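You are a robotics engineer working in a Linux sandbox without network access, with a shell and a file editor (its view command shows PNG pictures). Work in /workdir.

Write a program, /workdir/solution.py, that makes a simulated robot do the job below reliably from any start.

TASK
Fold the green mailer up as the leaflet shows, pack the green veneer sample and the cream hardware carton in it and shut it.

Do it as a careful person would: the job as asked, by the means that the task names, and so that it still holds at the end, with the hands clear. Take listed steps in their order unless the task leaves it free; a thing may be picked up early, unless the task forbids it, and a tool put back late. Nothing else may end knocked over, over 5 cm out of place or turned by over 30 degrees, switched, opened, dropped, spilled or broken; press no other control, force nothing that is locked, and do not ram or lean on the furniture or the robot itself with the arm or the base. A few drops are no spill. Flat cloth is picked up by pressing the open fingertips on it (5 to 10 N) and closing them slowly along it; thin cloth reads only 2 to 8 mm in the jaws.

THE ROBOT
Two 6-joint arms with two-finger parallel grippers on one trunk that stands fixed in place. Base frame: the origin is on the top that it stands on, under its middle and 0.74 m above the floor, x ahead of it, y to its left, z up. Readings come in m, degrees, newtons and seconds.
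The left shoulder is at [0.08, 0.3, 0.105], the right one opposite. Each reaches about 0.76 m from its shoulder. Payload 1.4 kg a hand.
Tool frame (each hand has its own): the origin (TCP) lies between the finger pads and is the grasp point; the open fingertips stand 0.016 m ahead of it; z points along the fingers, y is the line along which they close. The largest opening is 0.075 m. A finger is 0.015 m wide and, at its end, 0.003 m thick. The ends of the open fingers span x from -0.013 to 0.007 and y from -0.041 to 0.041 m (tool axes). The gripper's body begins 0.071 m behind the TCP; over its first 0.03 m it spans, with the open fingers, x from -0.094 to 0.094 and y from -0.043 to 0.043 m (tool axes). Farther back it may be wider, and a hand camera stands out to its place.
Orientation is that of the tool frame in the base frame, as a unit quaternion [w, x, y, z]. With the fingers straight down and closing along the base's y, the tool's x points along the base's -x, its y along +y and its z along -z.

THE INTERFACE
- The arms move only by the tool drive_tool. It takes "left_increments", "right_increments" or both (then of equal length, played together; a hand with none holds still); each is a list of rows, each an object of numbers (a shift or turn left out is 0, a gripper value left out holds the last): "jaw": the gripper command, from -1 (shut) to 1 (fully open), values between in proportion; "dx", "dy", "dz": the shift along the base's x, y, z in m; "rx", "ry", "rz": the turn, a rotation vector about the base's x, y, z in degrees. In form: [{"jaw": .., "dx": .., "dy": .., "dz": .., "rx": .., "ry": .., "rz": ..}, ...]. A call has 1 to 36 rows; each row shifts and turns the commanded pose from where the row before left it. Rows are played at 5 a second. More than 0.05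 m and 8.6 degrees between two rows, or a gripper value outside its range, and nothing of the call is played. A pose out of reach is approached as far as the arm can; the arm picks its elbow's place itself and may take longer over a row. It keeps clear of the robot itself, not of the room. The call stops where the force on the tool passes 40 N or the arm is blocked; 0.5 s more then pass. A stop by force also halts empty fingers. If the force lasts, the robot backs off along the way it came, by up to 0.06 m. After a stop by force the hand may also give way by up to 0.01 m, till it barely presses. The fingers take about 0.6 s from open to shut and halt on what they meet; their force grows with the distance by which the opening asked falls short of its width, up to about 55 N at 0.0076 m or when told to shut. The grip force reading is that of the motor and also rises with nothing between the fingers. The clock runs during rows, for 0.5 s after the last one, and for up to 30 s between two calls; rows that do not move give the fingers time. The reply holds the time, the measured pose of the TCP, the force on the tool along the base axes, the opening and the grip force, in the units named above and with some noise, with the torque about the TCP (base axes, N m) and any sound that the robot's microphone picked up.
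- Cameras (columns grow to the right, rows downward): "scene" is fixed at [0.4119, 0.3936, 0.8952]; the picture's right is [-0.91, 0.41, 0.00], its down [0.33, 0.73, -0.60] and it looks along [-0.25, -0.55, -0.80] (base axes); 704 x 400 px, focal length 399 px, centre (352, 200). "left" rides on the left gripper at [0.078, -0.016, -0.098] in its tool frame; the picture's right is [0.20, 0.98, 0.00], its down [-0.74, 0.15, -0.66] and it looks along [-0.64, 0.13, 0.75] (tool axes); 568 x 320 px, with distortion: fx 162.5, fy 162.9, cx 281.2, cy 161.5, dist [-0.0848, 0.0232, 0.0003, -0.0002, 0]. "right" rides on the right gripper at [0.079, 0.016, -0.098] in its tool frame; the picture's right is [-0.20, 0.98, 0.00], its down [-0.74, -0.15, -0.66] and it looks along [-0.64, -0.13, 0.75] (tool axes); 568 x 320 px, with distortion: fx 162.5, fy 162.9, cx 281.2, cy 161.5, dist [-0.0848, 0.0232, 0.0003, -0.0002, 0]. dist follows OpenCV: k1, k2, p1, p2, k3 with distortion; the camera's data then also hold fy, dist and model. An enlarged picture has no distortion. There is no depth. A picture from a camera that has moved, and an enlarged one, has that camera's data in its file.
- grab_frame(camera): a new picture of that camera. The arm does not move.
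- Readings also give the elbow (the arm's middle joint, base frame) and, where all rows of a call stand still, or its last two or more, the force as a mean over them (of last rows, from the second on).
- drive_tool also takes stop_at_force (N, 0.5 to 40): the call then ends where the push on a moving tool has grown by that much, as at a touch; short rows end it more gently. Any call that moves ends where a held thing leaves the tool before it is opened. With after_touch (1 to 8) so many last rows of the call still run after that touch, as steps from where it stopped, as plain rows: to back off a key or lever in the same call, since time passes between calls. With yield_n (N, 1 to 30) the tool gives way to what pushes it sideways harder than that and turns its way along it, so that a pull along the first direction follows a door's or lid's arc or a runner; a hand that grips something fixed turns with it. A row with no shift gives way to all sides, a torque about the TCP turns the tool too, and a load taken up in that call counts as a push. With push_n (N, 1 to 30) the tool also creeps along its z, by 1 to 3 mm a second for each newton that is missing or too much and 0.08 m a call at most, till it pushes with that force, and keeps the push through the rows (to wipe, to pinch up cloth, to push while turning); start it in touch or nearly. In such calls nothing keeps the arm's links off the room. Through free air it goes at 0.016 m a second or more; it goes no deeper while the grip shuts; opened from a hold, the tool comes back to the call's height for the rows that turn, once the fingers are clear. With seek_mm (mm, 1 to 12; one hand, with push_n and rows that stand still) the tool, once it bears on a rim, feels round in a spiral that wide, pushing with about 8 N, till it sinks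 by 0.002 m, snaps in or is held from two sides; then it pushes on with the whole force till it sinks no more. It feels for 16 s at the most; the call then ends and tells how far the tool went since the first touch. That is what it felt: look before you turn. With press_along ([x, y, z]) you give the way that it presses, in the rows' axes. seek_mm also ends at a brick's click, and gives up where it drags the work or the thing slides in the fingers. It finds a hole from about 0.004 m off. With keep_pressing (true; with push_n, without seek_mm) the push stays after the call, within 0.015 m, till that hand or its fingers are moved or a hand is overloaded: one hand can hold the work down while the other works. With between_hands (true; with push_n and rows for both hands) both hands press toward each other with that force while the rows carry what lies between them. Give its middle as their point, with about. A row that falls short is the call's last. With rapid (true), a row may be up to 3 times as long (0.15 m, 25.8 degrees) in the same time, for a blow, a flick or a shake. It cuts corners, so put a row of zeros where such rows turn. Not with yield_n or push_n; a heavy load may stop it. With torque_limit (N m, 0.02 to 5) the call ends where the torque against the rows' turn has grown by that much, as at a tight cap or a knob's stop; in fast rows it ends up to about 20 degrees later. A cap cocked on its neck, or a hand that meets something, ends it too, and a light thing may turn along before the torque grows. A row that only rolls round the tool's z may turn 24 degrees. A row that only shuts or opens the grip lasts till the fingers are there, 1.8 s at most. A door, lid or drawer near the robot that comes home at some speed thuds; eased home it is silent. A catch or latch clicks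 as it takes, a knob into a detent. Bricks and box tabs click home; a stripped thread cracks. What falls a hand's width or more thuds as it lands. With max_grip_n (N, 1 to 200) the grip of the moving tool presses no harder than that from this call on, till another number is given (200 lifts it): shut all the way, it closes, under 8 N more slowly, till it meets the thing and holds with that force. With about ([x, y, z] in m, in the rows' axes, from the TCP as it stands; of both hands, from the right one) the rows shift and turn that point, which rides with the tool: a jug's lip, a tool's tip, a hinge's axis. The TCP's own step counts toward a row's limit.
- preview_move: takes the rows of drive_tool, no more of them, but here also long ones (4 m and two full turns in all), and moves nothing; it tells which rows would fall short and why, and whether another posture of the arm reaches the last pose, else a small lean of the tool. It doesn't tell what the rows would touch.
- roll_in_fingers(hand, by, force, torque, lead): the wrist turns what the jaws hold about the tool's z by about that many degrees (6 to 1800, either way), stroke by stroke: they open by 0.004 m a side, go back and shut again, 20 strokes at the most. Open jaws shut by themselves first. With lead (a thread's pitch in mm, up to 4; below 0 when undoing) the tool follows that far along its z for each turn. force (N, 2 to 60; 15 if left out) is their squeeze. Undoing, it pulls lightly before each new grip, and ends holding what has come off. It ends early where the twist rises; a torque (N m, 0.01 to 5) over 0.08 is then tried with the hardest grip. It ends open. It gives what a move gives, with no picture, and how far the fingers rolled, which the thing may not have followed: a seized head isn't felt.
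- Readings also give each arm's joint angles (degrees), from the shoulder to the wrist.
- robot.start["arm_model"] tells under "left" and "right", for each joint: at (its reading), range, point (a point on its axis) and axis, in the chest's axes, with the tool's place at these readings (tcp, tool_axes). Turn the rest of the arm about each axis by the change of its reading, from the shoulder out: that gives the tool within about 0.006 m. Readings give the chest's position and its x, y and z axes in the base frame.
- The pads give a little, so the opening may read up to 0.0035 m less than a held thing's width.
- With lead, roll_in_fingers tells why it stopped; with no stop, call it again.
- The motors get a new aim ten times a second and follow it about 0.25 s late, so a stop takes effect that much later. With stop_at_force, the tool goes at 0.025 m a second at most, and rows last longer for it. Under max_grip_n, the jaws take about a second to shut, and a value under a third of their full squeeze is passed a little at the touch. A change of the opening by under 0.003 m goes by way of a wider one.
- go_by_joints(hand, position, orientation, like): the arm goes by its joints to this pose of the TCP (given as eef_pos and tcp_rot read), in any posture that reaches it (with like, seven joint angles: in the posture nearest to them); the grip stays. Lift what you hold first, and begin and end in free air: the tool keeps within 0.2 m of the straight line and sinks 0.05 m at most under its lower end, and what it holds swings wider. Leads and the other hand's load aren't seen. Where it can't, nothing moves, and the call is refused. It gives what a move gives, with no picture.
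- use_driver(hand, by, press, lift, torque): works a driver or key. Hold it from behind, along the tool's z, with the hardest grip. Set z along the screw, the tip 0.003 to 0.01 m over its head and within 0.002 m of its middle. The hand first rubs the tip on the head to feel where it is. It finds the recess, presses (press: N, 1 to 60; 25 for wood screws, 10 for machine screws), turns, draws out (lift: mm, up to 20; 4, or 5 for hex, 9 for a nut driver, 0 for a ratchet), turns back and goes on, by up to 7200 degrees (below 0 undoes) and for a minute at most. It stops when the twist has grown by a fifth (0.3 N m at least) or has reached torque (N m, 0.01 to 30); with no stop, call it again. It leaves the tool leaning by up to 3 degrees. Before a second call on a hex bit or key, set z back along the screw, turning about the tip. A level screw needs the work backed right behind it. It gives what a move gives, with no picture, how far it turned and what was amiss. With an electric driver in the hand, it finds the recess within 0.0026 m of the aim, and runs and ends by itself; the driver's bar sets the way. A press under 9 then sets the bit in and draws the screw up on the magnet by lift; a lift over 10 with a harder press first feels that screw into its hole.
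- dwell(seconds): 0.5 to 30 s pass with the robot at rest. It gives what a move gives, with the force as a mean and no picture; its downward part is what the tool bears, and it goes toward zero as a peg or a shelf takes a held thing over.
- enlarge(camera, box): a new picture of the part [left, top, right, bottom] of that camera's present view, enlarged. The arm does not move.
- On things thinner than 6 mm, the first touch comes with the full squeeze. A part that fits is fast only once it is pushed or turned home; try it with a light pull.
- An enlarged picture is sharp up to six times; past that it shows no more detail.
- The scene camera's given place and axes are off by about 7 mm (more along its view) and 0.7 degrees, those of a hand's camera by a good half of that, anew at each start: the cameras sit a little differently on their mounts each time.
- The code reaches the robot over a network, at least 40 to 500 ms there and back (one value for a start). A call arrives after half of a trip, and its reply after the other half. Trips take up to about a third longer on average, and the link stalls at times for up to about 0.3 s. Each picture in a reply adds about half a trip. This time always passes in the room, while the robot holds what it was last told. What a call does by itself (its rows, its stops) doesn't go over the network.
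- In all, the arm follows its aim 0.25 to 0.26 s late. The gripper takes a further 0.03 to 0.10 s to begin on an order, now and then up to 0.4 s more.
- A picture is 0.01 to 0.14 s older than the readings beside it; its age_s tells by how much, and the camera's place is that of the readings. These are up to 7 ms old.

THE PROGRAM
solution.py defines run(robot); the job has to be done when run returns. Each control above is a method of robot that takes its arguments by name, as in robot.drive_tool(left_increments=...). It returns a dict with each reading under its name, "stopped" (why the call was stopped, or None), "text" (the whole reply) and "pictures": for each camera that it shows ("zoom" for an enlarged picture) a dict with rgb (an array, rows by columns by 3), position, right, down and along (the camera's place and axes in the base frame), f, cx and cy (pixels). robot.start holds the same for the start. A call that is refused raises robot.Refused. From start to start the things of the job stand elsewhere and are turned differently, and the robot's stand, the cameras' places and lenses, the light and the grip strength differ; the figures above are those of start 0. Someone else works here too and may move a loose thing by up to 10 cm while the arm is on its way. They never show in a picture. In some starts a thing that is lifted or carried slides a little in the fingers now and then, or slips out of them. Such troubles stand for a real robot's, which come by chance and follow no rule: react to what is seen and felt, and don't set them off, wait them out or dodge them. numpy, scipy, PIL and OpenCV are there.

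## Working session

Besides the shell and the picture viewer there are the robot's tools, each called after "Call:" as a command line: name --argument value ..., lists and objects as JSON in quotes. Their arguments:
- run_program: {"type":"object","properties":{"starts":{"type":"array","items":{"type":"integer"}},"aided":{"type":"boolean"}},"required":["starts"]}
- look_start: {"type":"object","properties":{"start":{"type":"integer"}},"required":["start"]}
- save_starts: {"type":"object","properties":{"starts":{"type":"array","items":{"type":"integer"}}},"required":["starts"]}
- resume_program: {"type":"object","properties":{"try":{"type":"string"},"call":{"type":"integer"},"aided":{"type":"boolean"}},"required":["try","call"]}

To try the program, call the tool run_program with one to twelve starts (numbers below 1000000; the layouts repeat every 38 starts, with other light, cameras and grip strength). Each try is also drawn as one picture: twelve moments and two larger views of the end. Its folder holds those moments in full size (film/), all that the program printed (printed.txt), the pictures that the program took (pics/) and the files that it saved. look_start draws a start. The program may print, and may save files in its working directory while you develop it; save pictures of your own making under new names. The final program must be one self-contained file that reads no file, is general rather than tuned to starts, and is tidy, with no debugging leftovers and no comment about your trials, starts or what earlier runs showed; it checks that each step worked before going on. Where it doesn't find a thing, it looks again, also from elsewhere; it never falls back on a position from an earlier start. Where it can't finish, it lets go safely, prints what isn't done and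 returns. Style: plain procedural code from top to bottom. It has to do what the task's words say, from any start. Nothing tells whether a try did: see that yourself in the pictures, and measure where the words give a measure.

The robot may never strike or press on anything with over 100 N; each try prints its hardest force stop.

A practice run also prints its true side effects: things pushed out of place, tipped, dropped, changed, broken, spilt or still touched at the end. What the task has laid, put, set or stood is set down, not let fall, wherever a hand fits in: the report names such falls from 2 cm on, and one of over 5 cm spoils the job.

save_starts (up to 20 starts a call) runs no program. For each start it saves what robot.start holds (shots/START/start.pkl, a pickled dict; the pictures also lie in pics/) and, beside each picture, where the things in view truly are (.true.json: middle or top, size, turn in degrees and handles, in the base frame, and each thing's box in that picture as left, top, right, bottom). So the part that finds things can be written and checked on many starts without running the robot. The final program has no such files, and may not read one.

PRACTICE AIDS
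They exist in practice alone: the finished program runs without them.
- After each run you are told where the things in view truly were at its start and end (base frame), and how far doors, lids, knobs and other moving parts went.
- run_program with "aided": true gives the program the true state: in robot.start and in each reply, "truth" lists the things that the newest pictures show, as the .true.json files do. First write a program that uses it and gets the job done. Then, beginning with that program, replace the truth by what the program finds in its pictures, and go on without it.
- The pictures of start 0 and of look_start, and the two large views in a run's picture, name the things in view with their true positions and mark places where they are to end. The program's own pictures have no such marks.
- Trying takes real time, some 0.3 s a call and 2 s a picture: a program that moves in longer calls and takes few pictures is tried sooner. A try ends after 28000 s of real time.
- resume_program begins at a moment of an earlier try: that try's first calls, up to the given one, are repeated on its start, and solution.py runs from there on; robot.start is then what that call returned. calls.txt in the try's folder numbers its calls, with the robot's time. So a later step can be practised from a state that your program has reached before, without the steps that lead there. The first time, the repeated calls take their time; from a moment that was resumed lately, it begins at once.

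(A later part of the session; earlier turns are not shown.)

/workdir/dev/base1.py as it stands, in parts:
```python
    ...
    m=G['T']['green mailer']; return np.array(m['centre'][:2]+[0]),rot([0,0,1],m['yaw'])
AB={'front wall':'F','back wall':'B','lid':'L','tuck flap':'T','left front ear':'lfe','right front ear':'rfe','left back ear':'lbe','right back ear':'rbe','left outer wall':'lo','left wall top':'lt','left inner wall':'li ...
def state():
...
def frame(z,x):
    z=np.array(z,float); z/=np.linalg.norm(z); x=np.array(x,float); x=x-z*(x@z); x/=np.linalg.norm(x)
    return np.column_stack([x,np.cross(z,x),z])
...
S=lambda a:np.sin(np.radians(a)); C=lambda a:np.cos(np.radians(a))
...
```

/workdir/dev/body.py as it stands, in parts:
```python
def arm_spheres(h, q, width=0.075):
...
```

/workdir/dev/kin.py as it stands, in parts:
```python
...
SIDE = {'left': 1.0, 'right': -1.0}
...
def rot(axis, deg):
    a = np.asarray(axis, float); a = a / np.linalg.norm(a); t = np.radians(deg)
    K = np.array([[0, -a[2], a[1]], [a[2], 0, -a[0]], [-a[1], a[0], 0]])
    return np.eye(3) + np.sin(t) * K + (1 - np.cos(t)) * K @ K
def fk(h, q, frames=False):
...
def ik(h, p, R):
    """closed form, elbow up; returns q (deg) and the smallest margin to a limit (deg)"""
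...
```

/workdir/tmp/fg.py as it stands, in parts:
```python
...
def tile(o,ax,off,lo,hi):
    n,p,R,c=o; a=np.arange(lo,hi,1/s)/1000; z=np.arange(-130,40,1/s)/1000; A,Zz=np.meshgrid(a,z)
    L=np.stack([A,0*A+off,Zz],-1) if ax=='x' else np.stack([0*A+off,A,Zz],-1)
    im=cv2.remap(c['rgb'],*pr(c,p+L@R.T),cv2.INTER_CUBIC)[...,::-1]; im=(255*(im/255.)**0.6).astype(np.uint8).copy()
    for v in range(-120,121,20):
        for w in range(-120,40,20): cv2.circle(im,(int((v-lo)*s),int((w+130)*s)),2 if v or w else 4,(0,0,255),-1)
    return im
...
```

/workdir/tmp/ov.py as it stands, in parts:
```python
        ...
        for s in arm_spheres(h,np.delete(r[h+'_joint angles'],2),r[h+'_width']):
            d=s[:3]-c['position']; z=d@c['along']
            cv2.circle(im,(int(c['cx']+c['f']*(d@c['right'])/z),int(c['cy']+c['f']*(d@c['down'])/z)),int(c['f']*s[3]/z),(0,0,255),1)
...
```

View /workdir/tmp/a.png

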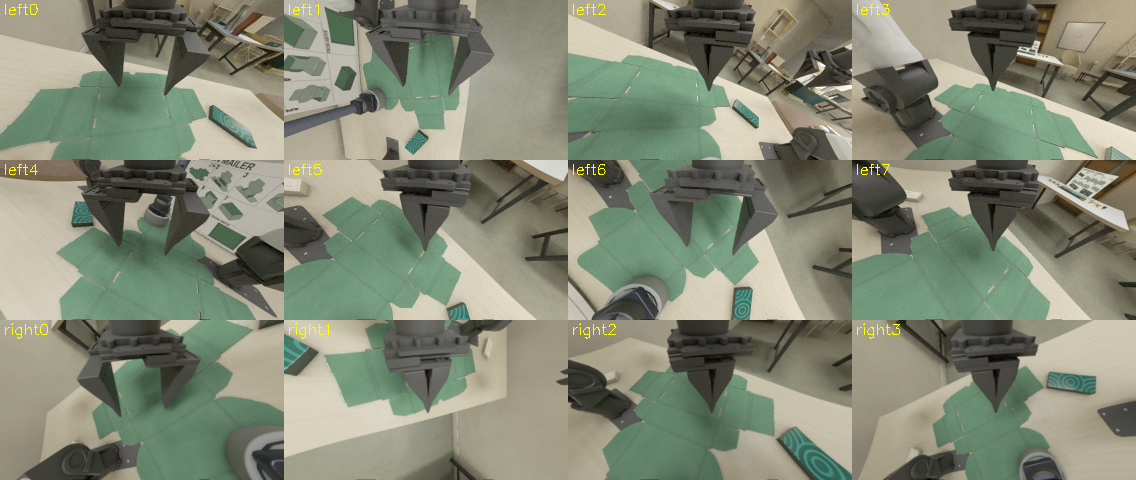

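```bash
cd /workdir; cat > dev/model.py <<'E'
import cv2
CARD = 0.003
Z = np.array([0, 0, 1.])


def make_panels():
    """The blank: name -> parent, a point on its hinge, the hinge's axis and its outline."""
    def strip(u, v0, v1):
        return [(-u, v0), (u, v0), (u, v1), (-u, v1)]
    tuck = [(-82, 227), (82, 227), (82, 260.3), (79.2, 270.8), (71.5, 278.5), (61, 281.3),
            (-61, 281.3), (-71.5, 278.5), (-79.2, 270.8), (-82, 260.3)]
    table = [('base', None, (0, 0), (1, 0), strip(98.3, -56.5, 56.5)),
             ('front', 'base', (0, -56.5), (-1, 0), strip(95.2, -117.3, -56.5)),
             ('back', 'base', (0, 56.5), (1, 0), strip(95.2, 56.5, 117.5)),
             ('lid', 'back', (0, 117.5), (1, 0), strip(87.3, 117.5, 227)),
             ('tuck', 'lid', (0, 227), (1, 0), tuck)]
    ear = [(95.2, 59.6), (143.5, 59.6), (147, 63.2), (147, 99.6), (122, 113.4), (95.2, 115.2)]
    wing = [(87.3, 120.3), (95.6, 121.4), (102, 124), (111, 130), (121, 140.3), (129.5, 152),
            (138, 166.3), (138, 201.8), (87.3, 220.2)]
    for s, tag in ((1, '+'), (-1, '-')):
        for name, parent, outline in (
                ('outer', 'base', [(98.3, -57.6), (159.7, -57.6), (159.7, 57.6), (98.3, 57.6)]),
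                ('top', 'outer' + tag, [(159.7, -53.6), (166.2, -53.6), (166.2, 53.6), (159.7, 53.6)]),
                ('inner', 'top' + tag, [(166.2, -53.3), (224.8, -50.6), (224.8, 50.6), (166.2, 53.3)]),
                ('front ear', 'front', [(u, -v) for u, v in ear[::-1]]),
                ('back ear', 'back', ear), ('wing', 'lid', wing)):
            hinge = min(u for u, v in outline)
            table.append((name + tag, parent, (s * hinge, 0), (0, -s), [(s * u, v) for u, v in outline][::s]))
    return {name: dict(parent=parent, hinge=np.array([*at, 1.5]) / 1000, axis=np.array([*axis, 0.]),
                       outline=np.array(outline) / 1000) for name, parent, at, axis, outline in table}


PANELS = make_panels()
NAMES = list(PANELS)


def panel_frames(box):
    """Where each panel is: name -> (R, t) from the flat blank's axes to the base frame."""
    frames = {'base': (rot(Z, box['yaw']), np.array([box['x'], box['y'], 0]))}
    for name in NAMES[1:]:
        panel = PANELS[name]
        R, t = frames[panel['parent']]
        turn = rot(panel['axis'], box[name])
        frames[name] = (R @ turn, t + R @ (panel['hinge'] - turn @ panel['hinge']))
    return frames


def rim_samples(step=0.005):
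    rows = []
    for k, name in enumerate(NAMES):
        outline = PANELS[name]['outline']
        for a, b in zip(outline, np.roll(outline, -1, 0)):
            length = np.linalg.norm(b - a)
            n = max(1, int(length / step))
            for t in (np.arange(n) + 0.5) / n:
                p = a + (b - a) * t
                if not (name == 'front' and abs(p[0]) < 0.013 and p[1] < -0.1):
                    rows.append([k, *p, *(b - a) / length])
    return np.array(rows)


RIM = rim_samples()


def project(cam, points):
    d = (points - cam['p']) @ cam['R']
    z = np.maximum(d[..., 2], 1e-3)
    x, y = d[..., 0] / z, d[..., 1] / z
    k1, k2, p1, p2, k3 = cam['dist']
    r2 = np.minimum(x * x + y * y, 8)
    g = 1 + r2 * (k1 + r2 * (k2 + r2 * k3))
    return np.stack([cam['cx'] + cam['fx'] * (x * g + 2 * p1 * x * y + p2 * (r2 + 2 * x * x)),
                     cam['cy'] + cam['fy'] * (y * g + 2 * p2 * x * y + p1 * (r2 + 2 * y * y))], -1)


def camera_of(picture):
    rgb = cv2.GaussianBlur(picture['rgb'].astype(np.float32), (0, 0), 0.7)
    return dict(rgb=rgb, p=np.array(picture['position'], float),
                R=np.column_stack([picture['right'], picture['down'], picture['along']]),
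                fx=picture['f'], fy=picture.get('fy', picture['f']), cx=picture['cx'] - 0.5, cy=picture['cy'] - 0.5,
                dist=picture.get('dist', [0] * 5))


def panel_hits(frames, eye, points):
    """For each panel and each ray from the eye through a point: where it is hit (1 = at the point)."""
    hits = np.full((len(NAMES), len(points)), np.inf)
    for k, name in enumerate(NAMES):
        R, t = frames[name]
        o, d = (eye - t) @ R, (points - eye) @ R
        s = ((CARD if o[2] > 0 else 0) - o[2]) / (d[:, 2] + 1e-12)
        p = o[:2] + s[:, None] * d[:, :2]
        a = PANELS[name]['outline']
        e = np.roll(a, -1, 0) - a
        e /= np.linalg.norm(e, axis=1)[:, None]
        depth = ((p[:, None, 1] - a[:, 1]) * e[:, 0] - (p[:, None, 0] - a[:, 0]) * e[:, 1]).min(1)
        hits[k] = np.where((depth > -0.0005) & (s > 0), s, np.inf)
    return hits


def hidden_by(spheres, eye, points):
    ray = points - eye
    length = np.linalg.norm(ray, axis=1)
    c = spheres[:, :3] - eye
    along = np.clip(ray @ c.T / length[:, None], 0, length[:, None])
    miss = (c * c).sum(1) - 2 * along * (ray @ c.T) / length[:, None] + along ** 2
    return ((miss < spheres[:, 3] ** 2) & ((c * c).sum(1) > (spheres[:, 3] + 0.03) ** 2)).any(1)


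def sample(image, uv):
    uv = uv.astype(np.float32)
    return cv2.remap(image, uv[..., 0], uv[..., 1], cv2.INTER_LINEAR, borderMode=cv2.BORDER_REPLICATE)


def greenness(rgb):
    return (rgb[..., 1] - rgb[..., 0]) / (rgb[..., 1] + rgb[..., 0] + 12)


def outline_in_view(frames, cam):
    """The points of the box's silhouette that the camera sees, with their normals in the picture."""
    k = RIM[:, 0].astype(int)
    R = np.array([frames[n][0] for n in NAMES])[k]
    t = np.array([frames[n][1] for n in NAMES])[k]
    facing = ((cam['p'] - t) * R[:, :, 2]).sum(1) > CARD / 2
    P = t + np.einsum('nij,nj->ni', R, np.c_[RIM[:, 1:3], facing * CARD])
    along = np.einsum('nij,nj->ni', R[:, :, :2], RIM[:, 3:5]) * np.where(facing, 1, -1)[:, None]
    ray = P - cam['p']
    out = np.cross(ray, along)
    out *= (3 / cam['fx'] * (ray @ cam['R'][:, 2]) / np.linalg.norm(out, axis=1) + 0.003 / np.linalg.norm(out, axis=1))[:, None]
    uv = project(cam, P)
    tangent = project(cam, P + 0.001 * along) - uv
    normal = np.c_[-tangent[:, 1], tangent[:, 0]] / (np.linalg.norm(tangent, axis=1)[:, None] + 1e-9)
    height, width = cam['rgb'].shape[:2]
    ok = (ray @ cam['R'][:, 2] > 0.02) & (uv > 4).all(1) & (uv < (width - 5, height - 5)).all(1)
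    ok &= np.isinf(panel_hits(frames, cam['p'], P + out)).all(0)
    ok &= ~hidden_by(cam['robot'], cam['p'], P)
    return k[ok], P[ok], uv[ok], normal[ok]


def edge_offsets(cam, uv, normal, reach):
    """How far along each normal the green ends, in pixels; nan where it does not."""
    t = np.arange(-reach - 3, reach + 3.1, 0.5)
    rgb = sample(cam['rgb'], uv[:, None] + t[None, :, None] * normal[:, None])
    green, excess = greenness(rgb), rgb[..., 1] - rgb[..., 0]
    drop = excess[:, 3:-7] - excess[:, 7:-3]
    real = (green[:, :-10] > 0.09) & (green[:, 10:] < 0.06)
    real[:, 1:-1] &= (drop[:, 1:-1] >= drop[:, 2:]) & (drop[:, 1:-1] >= drop[:, :-2])
    real &= drop > 0.35 * (excess[:, :-10] - excess[:, 10:])
    real[:, [0, -1]] = False
    t = t[5:-5]
    best = np.clip(np.where(real, -abs(t), -1e9).argmax(1), 1, len(t) - 2)
    i = np.arange(len(uv))
    a, b, c = drop[i, best - 1], drop[i, best], drop[i, best + 1]
    return np.where(real[i, best], t[best] + 0.25 * (a - c) / np.minimum(a - 2 * b + c, -1e-6), np.nan)


def ancestors(name):
    return [] if name is None else [name] + ancestors(PANELS[name]['parent'])


MOVED_BY = {n: np.array([n in ancestors(m) for m in NAMES]) for n in NAMES}


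def fit_box(box, cams, free, reaches=(24, 16, 10, 6, 4, 3, 3)):
    """Adjust the values named in free (name -> how far it may be off), and each camera, to the pictures."""
    box, cams, names = dict(box), [dict(c) for c in cams], list(free)
    sigma = np.r_[[free[n] for n in names], np.ravel([c['sigma'] for c in cams])]
    total = np.zeros(len(sigma))
    for reach in reaches:
        frames = panel_frames(box)
        rows, offsets = [np.zeros((0, len(sigma)))], [np.zeros(0)]
        for j, cam in enumerate(cams):
            k, P, uv, normal = outline_in_view(frames, cam)
            off = edge_offsets(cam, uv, normal, reach) if len(k) else np.zeros(0)
            cam['seen'] = (k, uv, normal, off)
            grad = np.stack([((project(cam, P + 1e-4 * e) - uv) * normal).sum(1) * 1e4 for e in np.eye(3)], 1)
            J = np.zeros((len(k), len(sigma)))
            for i, name in enumerate(names):
                if name in 'xy':
                    J[:, i] = grad[:, 'xy'.index(name)]
                    continue
                R, t = frames.get(name, frames['base'])
                axis, at = (Z, t) if name == 'yaw' else (R @ PANELS[name]['axis'], t + R @ PANELS[name]['hinge'])
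                J[:, i] = np.radians((np.cross(axis, P - at) * grad).sum(1)) * MOVED_BY.get(name, MOVED_BY['base'])[k]
            J[:, len(names) + 6 * j:][:, :6] = -np.c_[grad, np.radians(np.cross(P - cam['pivot'], grad))]
            rows.append(J[np.isfinite(off)])
            offsets.append(off[np.isfinite(off)])
        J, off = np.vstack(rows) * sigma, np.concatenate(offsets)
        step = np.zeros(len(sigma))
        for scale in (reach / 2, reach / 3, reach / 5, reach / 5):
            w = 0.25 / (1 + ((off - J @ step) / max(scale, 0.6)) ** 2) ** 2 / max(1, reach / 4) ** 2
            H = J.T @ (J * w[:, None]) + np.eye(len(sigma))
            step = np.linalg.solve(H, J.T @ (w * off) - total)
        total += step
        step = step * sigma
        for name, d in zip(names, step):
            box[name] += d
        for cam, d in zip(cams, step[len(names):].reshape(-1, 6)):
            turn = Ro.from_rotvec(d[3:], degrees=True).as_matrix()
            cam['p'], cam['R'] = cam['pivot'] + d[:3] + turn @ (cam['p'] - cam['pivot']), turn @ cam['R']
            cam['pivot'] = cam['pivot'] + d[:3]
    doubt = np.sqrt(np.diag(np.linalg.inv(H))) * sigma
    return box, cams, doubt


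POST = np.array([[0, 0, z, 0.05 if z < 0.1 else 0.028] for z in np.arange(0.02, 0.9, 0.03)])
E
cat > tmp/cal.py <<'E'
import sys,pickle,glob,time
for f in('kin','body','model'): exec(open(f'/workdir/dev/{f}.py').read())
np.set_printoptions(precision=1,suppress=True,linewidth=150)
def pose(r,h): return np.array(r[h+'_eef_pos']),Ro.from_quat(r[h+'_tcp_rot'],scalar_first=True).as_matrix()
def draw(cam):
    im=np.ascontiguousarray(cam['rgb'][:,:,::-1].astype(np.uint8)); k,uv,n,off=cam['seen']
    for p,o in zip(uv,off): cv2.circle(im,tuple(np.round(p).astype(int)),1,(255,0,255) if not abs(o)<1 else (0,255,255),-1)
    return im
def truebox(P):
    T={x['name']:x for p in P for x in p[3]}; m=T['green mailer']
    a=np.array(T['green mailer right inner wall']['handles'][0])-T['green mailer left inner wall']['handles'][0]+np.array(T['green mailer right inner wall']['centre'])-T['green mailer left inner wall']['centre']
    c=np.mean([T[f'green mailer {s} {n}']['centre'] for s in('left','right') for n in('inner wall','wall top','outer wall')],0)
    return dict({n:0. for n in NAMES[1:]},x=c[0],y=c[1],yaw=np.degrees(np.arctan2(a[1],a[0])))
if __name__=='__main__':
  out={}; ims=[]
  for d in sorted(glob.glob('runs/019*')):
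    P=pickle.load(open(d+'/pics.pkl','rb')); rec=pickle.load(open(d+'/rec.pkl','rb')); box=truebox(P)
    for h,q,dq,r0,i in rec:
        name,pic,r,_=P[i]; cam=camera_of(pic); p,R=pose(r,h)
        cam.update(pivot=p,sigma=[0.01]*3+[4]*3,robot=np.vstack([POST]+[arm_spheres(s,ik(s,*pose(r,s))[0],r[s+'_width']) for s in SIDE]))
        b,(c,),doubt=fit_box(box,[cam],{}); off=c['seen'][3]
        Rt=c['R']@np.linalg.inv(cam['R']); rv=Ro.from_matrix(Rt).as_rotvec(degrees=True)
        if d.endswith('t1'): print(name,len(off),'%.2f %.2f'%((abs(off)<1).mean(),np.nanmedian(abs(off))),'dp',1000*(c['pivot']-p),'rv(tool)',rv@R,'sd',1000*doubt[:3],'%.2f'%doubt[3:].max())
        out.setdefault((d[-7:],h),[]).append(dict(q=q,dq=dq,p=p,R=R,pt=c['pivot'],Rt=Rt@R,good=(abs(off)<1).mean(),r0=r0,r=r,cp=cam['p'],cR=cam['R'],cpt=c['p'],cRt=c['R'],doubt=doubt)); ims.append(draw(c))
  pickle.dump(out,open('tmp/cal.pkl','wb')); print([round(x['good'],1) for v in out.values() for x in v if x['good']<0.7])
  cv2.imwrite('tmp/a.png',np.vstack([np.hstack(ims[i:i+2]) for i in (0,30)]))
E
time python3 tmp/cal.py
```

```text
left0 167 0.90 0.16 dp [-2.  7.  1.] rv(tool) [-2.9  1.1 -1.8] sd [1.  1.3 0.5] 0.41
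left1 200 0.88 0.13 dp [-0.4  9.9 -6.1] rv(tool) [-3.4  0.6 -0.6] sd [0.9 1.3 0.9] 0.33
left2 194 0.88 0.14 dp [-0.9 10.5 -4.7] rv(tool) [-3.4  1.  -1.2] sd [0.8 1.3 0.8] 0.27
left3 144 0.96 0.11 dp [0.2 4.1 4. ] rv(tool) [-1.8  0.9 -3.1] sd [0.9 0.6 0.9] 0.49
left4 168 0.95 0.21 dp [ 5.9  5.5 -1.7] rv(tool) [-2.9 -1.2 -2.3] sd [1.4 1.3 1. ] 0.51
left5 180 0.93 0.19 dp [-4.8  9.6  2.2] rv(tool) [-1.7  2.4 -1.2] sd [0.8 0.7 0.9] 0.32
left6 98 0.86 0.08 dp [-1.3  5.9  0.1] rv(tool) [-3.1  0.8 -1.6] sd [0.9 1.7 0.6] 0.57
left7 193 0.93 0.14 dp [ 1.7 22.  -6.2] rv(tool) [ 3.2  1.4 -0.5] sd [0.8 0.9 1. ] 0.26
left8 187 0.95 0.14 dp [ 7.5 -0.3  5.4] rv(tool) [-2.1 -0.3 -3.1] sd [1.3 1.2 0.9] 0.27
left9 219 0.92 0.16 dp [-4.7  6.   8.6] rv(tool) [-0.7  2.1 -2.1] sd [0.7 0.7 1. ] 0.23
left10 189 0.90 0.11 dp [ 5.3 21.4 -6.9] rv(tool) [ 3.9  0.  -0.6] sd [0.8 1.6 1.2] 0.32
left11 222 0.91 0.13 dp [ 1.9 21.9 -1.6] rv(tool) [ 3.5  0.5 -1.4] sd [0.8 1.  1.2] 0.30
left12 173 0.87 0.13 dp [-3.5  7.5 -0.7] rv(tool) [-2.7  1.5 -1.3] sd [0.8 1.1 0.6] 0.39
left13 198 0.88 0.14 dp [-3.  20.3 -0.3] rv(tool) [ 2.9  1.5 -1.2] sd [0.6 0.9 1.1] 0.27
right0 125 0.95 0.08 dp [-13.    7.5   5.2] rv(tool) [ 1.5 -2.9  1.7] sd [0.8 1.  0.4] 0.31
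right1 138 0.97 0.12 dp [-5.3  2.   3.3] rv(tool) [ 0.1 -3.8 -1.1] sd [1.3 1.5 1.3] 0.54
right2 115 0.83 0.19 dp [-8.7  5.1  9.1] rv(tool) [-2.4 -1.9 -1.6] sd [0.9 1.  0.7] 0.33
right3 159 0.82 0.13 dp [-10.    9.2   3.3] rv(tool) [-1.2 -3.8  0.4] sd [0.7 0.8 0.5] 0.24
right4 191 0.88 0.09 dp [-13.5  10.5   2.6] rv(tool) [ 2.4 -1.4  3. ] sd [0.8 1.2 0.4] 0.32
right5 106 0.92 0.16 dp [-8.4 -1.1  7.6] rv(tool) [-1.6 -1.6 -2.2] sd [4.8 4.3 2.8] 1.34
right6 154 0.93 0.12 dp [-5.9  0.3  7.1] rv(tool) [-2.7 -2.4 -1.8] sd [1.6 1.9 1.4] 0.53
right7 184 0.90 0.14 dp [-8.7  0.8  7.1] rv(tool) [-1.8 -2.4 -2.1] sd [1.2 0.9 0.7] 0.32
right8 116 0.88 0.13 dp [-6.2  8.1  4.9] rv(tool) [ 2.6 -1.5  2.3] sd [2.3 2.7 3. ] 1.15
right9 169 0.95 0.10 dp [0.2 6.  4.8] rv(tool) [ 3.8 -0.7 -0.4] sd [0.8 1.8 0.8] 0.38
right10 141 0.93 0.15 dp [-11.8   6.3  10.5] rv(tool) [-2.8 -1.4 -0.9] sd [1.7 1.6 1.4] 0.51
right11 142 0.87 0.16 dp [-13.5   4.8  10.9] rv(tool) [-2.6 -2.1 -1.1] sd [0.7 0.9 0.9] 0.36
right12 170 0.77 0.11 dp [-15.7  10.1   5. ] rv(tool) [-2.1 -2.7  0.1] sd [0.8 1.2 0.9] 0.51
right13 177 0.83 0.08 dp [-10.3   7.5   6.4] rv(tool) [ 2.7 -1.8  2.5] sd [0.6 0.7 0.7] 0.28
[]
real	0m2.917s
user	0m2.966s
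sys	0m0.095s
```

View /workdir/tmp/a.png

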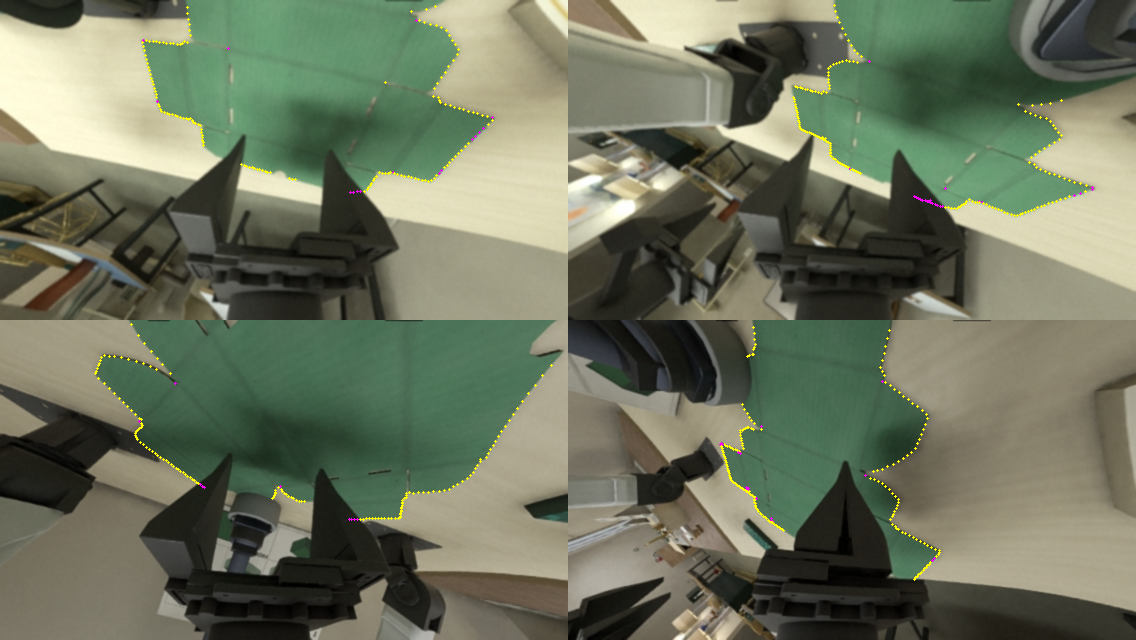

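```bash
cd /workdir
cat > tmp/cal2.py <<'E'
import pickle
for f in('kin',): exec(open(f'/workdir/dev/{f}.py').read())
np.set_printoptions(precision=1,suppress=True,linewidth=170)
out=pickle.load(open('tmp/cal.pkl','rb')); Z=np.array([0,0,1.])
def grav(h,q):
    p,R,J=fk(h,q,True)
    M=[(1,1.4,(J[1][0]+J[2][0])/2),(2,1.0,(J[2][0]+J[3][0])/2),(3,0.45,J[4][0]),(4,0.4,p+R@[-0.044,0,-0.16]),(5,0.7,p+R@[-0.035,0,-0.09])]
    return np.array([sum(np.cross(c-J[j][0],-9.8*m*Z)@J[j][1] for k,m,c in M if k>=j) for j in range(6)])
def skew(v): return np.array([[0,-v[2],v[1]],[v[2],0,-v[0]],[-v[1],v[0],0]])
def cols(h,x):
    q=ik(h,x['p'],x['R'])[0]; p,R,J=fk(h,q,True)
    Jq=np.array([np.r_[1000*np.radians(np.cross(a,p-o)),a] for o,a in J]).T
    Jc=np.c_[np.vstack([R,0*R]),np.array([np.r_[1000*np.radians(np.cross(a,p-x['cp'])),a] for a in R.T]).T]
    Jb=np.c_[np.vstack([np.eye(3),0*R]),np.array([np.r_[1000*np.radians(np.cross(a,p-J[0][0])),a] for a in np.eye(3)[:2]]).T]
    return q,Jq,Jc,Jb,grav(h,q)
def model(h,x,kind):
    q,Jq,Jc,Jb,t=cols(h,x); A=[Jq,Jc]; s=[2]*6+[4]*3+[.5]*3
    if 'c' in kind: A.append((Jq*t)[:,1:5]); s+=[.3,.3,2,2]
    if 'b' in kind: A.append((Jq*np.tanh(t/0.03))[:,1:][:,[0,2,3,4]]); s+=[1]*4
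    if 'd' in kind: A.append(Jq*np.sign(x['dq'])); s+=[1]*6
    if 'g' in kind: A.append(Jq*np.radians(q-[40,20,100,60,90,0])); s+=[2]*6
    if 'B' in kind: A.append(Jb); s+=[5,5,5,2,2]
    if 'w' in kind: A.append(np.vstack([np.zeros((3,3)),np.eye(3)])); s+=[3]*3
    if 't' in kind: A.append(np.vstack([np.zeros((3,3)),x['R']])); s+=[3]*3
    return np.hstack(A),np.array(s)
def err(x): return np.r_[1000*(x['pt']-x['p']),Ro.from_matrix(x['Rt']@x['R'].T).as_rotvec(degrees=True)]
w=np.array([1,1,1,3,3,3.])/1.2
def fit(h,X,kind):
    A=np.vstack([model(h,x,kind)[0]*w[:,None] for x in X]); s=model(h,X[0],kind)[1]; b=np.concatenate([err(x)*w for x in X])
    return np.linalg.solve(A.T@A+np.diag(1/s**2),A.T@b)
if __name__=='__main__':
  for kind in ('','c','b','d','g','B','w','t','cB','cw','cwt','cbdw','cgw','cgBw'):
    res=[]
    for (d,h),X in out.items():
        X=[x for x in X if x['doubt'][3:].max()<0.7]
        for i,x in enumerate(X): res.append(err(x)-model(h,x,kind)[0]@fit(h,X[:i]+X[i+1:],kind))
    print(kind,np.round(np.sqrt((np.array(res)**2).mean(0)),2).tolist())
  for (d,h),X in out.items(): print(d,h,np.mean([err(x) for x in X],0),np.std([err(x) for x in X],0))
E
python3 tmp/cal2.py
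```

```text
 [2.22, 2.53, 1.61, 0.43, 0.49, 0.37]
c [2.13, 2.4, 1.49, 0.53, 0.44, 0.37]
b [2.14, 2.53, 1.64, 0.49, 0.46, 0.34]
d [2.31, 2.57, 1.57, 0.53, 0.49, 0.42]
g [2.28, 2.21, 1.42, 0.56, 0.47, 0.46]
B [0.84, 0.91, 0.57, 0.18, 0.19, 0.18]
w [2.05, 2.54, 1.51, 0.2, 0.23, 0.21]
t [2.22, 2.53, 1.6, 0.44, 0.5, 0.37]
cB [0.8, 0.68, 0.46, 0.14, 0.14, 0.17]
cw [1.87, 2.43, 1.39, 0.22, 0.25, 0.18]
cwt [1.87, 2.43, 1.4, 0.23, 0.25, 0.18]
cbdw [2.03, 2.48, 1.44, 0.36, 0.32, 0.3]
cgw [2.04, 2.15, 1.3, 0.26, 0.25, 0.28]
cgBw [0.84, 0.7, 0.48, 0.15, 0.14, 0.16]
_start1 left [ 0.1 10.8 -0.5  3.   1.3  1.1] [3.8 7.2 4.4 0.5 0.7 0.2]
_start1 right [-9.3  5.5  6.3  2.9 -1.8 -0.8] [4.  3.6 2.5 0.8 1.1 0.3]
start26 left [ 3.7  7.7 -3.7  1.   1.7 -1.2] [3.2 3.8 3.  1.1 0.5 0.7]
start26 right [-4.7 -4.1 -2.8  0.8  1.6 -3.7] [3.4 2.5 3.4 1.  1.1 1.3]
start35 left [ 2.5  2.  -2.4  2.  -0.4  2.6] [2.8 2.1 2.6 0.7 1.5 0.5]
start35 right [ 6.6 -7.5 -2.  -3.3 -1.2  0.9] [3.4 1.9 3.4 0.3 0.5 0.4]
```

```bash
cd /workdir; cat > tmp/cal3.py <<'E'
__name__='x'
exec(open('tmp/cal2.py').read())
np.set_printoptions(precision=2)
def joint(kind,shared):
    As=[];bs=[];n=len(out)
    for i,((d,h),X) in enumerate(out.items()):
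        for x in X:
            if x['doubt'][3:].max()>0.7: continue
            A,s=model(h,x,kind); q,Jq,Jc,Jb,t=cols(h,x); S=shared(Jq,t,x,q); m=len(s)
            row=np.zeros((6,n*m+S.shape[1])); row[:,i*m:(i+1)*m]=A; row[:,n*m:]=S; As.append(row*w[:,None]*1.6); bs.append(err(x)*w*1.6)
    A=np.vstack(As); b=np.concatenate(bs); H=A.T@A+np.diag(1/np.r_[np.tile(s,n),[5]*S.shape[1]]**2); th=np.linalg.solve(H,A.T@b)
    print('rms',np.sqrt(((b-A@th).reshape(-1,6)**2).mean(0))/w/1.6,'shared',th[n*m:],np.sqrt(np.diag(np.linalg.inv(H)))[n*m:])
    return th[:n*m].reshape(n,m),np.sqrt(np.diag(np.linalg.inv(H)))[:m]
joint('B',lambda Jq,t,x,q:np.c_[(Jq*t)[:,1:],(Jq*np.tanh(t/0.03))[:,1:]])
joint('B',lambda Jq,t,x,q:np.c_[(Jq*t)[:,1:],(Jq*np.sign(x['dq']))])
th,sd=joint('B',lambda Jq,t,x,q:(Jq*t)[:,1:])
np.set_printoptions(precision=1); print(th); print(sd)
np.set_printoptions(precision=2)
# command -> reading
for (d,h),X in out.items():
    A=[];b=[]
    for x in X:
        q,Jq,Jc,Jb,t=cols(h,x); Ji=np.linalg.inv(Jq)
        A.append(np.c_[np.diag(-np.sign(x['dq'])),np.diag(t)[:,1:5],Ji[:,:3],Ji[:,3:]@x['R']]); b.append(q-x['q'])
    A=np.vstack(A);b=np.concatenate(b); th=np.linalg.lstsq(A,b,rcond=None)[0]; print(d,h,th[:6],th[6:10],th[10:],'rms',np.sqrt(((b-A@th).reshape(-1,6)**2).mean(0)))
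E
python3 tmp/cal3.py
```

```text
rms [0.52 0.46 0.33 0.09 0.09 0.12] shared [ 0.06 -0.    0.48  0.61 -2.24  0.03  0.33  0.07  0.05  0.27] [0.01 0.06 0.11 0.29 4.56 0.83 0.87 0.04 0.05 0.18]
rms [0.31 0.36 0.32 0.09 0.1  0.06] shared [ 0.05  0.04  0.52  0.69  3.19 -0.11  0.01  0.01 -0.   -0.04 -0.03] [0.01 0.06 0.09 0.25 1.58 0.02 0.02 0.02 0.03 0.03 0.03]
rms [0.52 0.46 0.33 0.1  0.1  0.13] shared [0.06 0.01 0.58 0.82 4.03] [0.01 0.05 0.08 0.22 1.53]
[[  0.1   0.3  -0.4   3.1  -0.2   1.5   4.9  -6.2  -3.7   0.2  -0.2   0.1  10.8   1.4  -2.9  -0.2  -1.1]
 [ -0.4  -0.1  -0.5  -3.2  -1.    0.5   5.6   0.3  -5.4  -0.   -0.    0.  -14.5  -0.7  -0.6  -0.   -0.6]
 [ -0.8  -0.5   0.7   1.6  -2.5  -1.6   1.4   2.9   0.2  -0.5   0.1   0.   10.7  -0.3  -2.5   0.   -1. ]
 [ -0.9   0.7   0.2  -0.6  -2.8   3.5  -0.2  -0.1  -3.7   0.2   0.3   0.2  -0.7  -4.6  -1.7  -0.1  -1.5]
 [  0.5   0.2   0.6   0.1   1.8   3.1  -2.8  -1.5   1.5   0.1  -0.1  -0.1   3.4  -0.2   0.8  -0.1  -1.2]
 [  0.5  -0.5   0.6   1.9   1.5  -0.9  -2.6  -1.1  -3.7  -0.   -0.1  -0.   10.5   1.9  -2.3  -0.1  -0.8]]
[0.1 0.3 0.4 0.3 0.1 0.5 0.3 1.  0.8 0.1 0.1 0.5 1.1 0.8 1.6 0.3 0.2]
_start1 left [0.13 0.18 0.07 0.09 0.19 0.13] [ 0.01 -0.03  0.12  0.85] [-0.83  0.17 -0.1  -0.02  0.18 -0.04] rms [0.1  0.14 0.26 0.18 0.11 0.06]
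_start1 right [0.18 0.11 0.26 0.19 0.13 0.11] [-0.02 -0.01 -0.18  0.52] [-0.18 -0.59 -0.87  0.08  0.16  0.13] rms [0.15 0.18 0.15 0.16 0.12 0.15]
start26 left [0.16 0.24 0.15 0.02 0.24 0.18] [ 0.   -0.   -0.    0.71] [-0.25 -0.01  0.08  0.18  0.03  0.04] rms [0.09 0.11 0.22 0.2  0.12 0.14]
start26 right [0.16 0.21 0.12 0.01 0.28 0.24] [ 0.02 -0.05  0.39  0.  ] [-0.07 -0.69 -0.82  0.11  0.07  0.02] rms [0.11 0.12 0.15 0.1  0.1  0.14]
start35 left [0.09 0.25 0.09 0.07 0.3  0.26] [-0.02  0.02  0.08  0.02] [ 0.93  0.17 -0.14 -0.13  0.01  0.01] rms [0.19 0.27 0.28 0.24 0.13 0.26]
start35 right [0.11 0.26 0.33 0.29 0.25 0.23] [-0.03  0.05  0.15 -0.19] [-0.45  1.46 -0.98  0.09  0.05 -0.02] rms [0.14 0.24 0.33 0.22 0.11 0.13]
```

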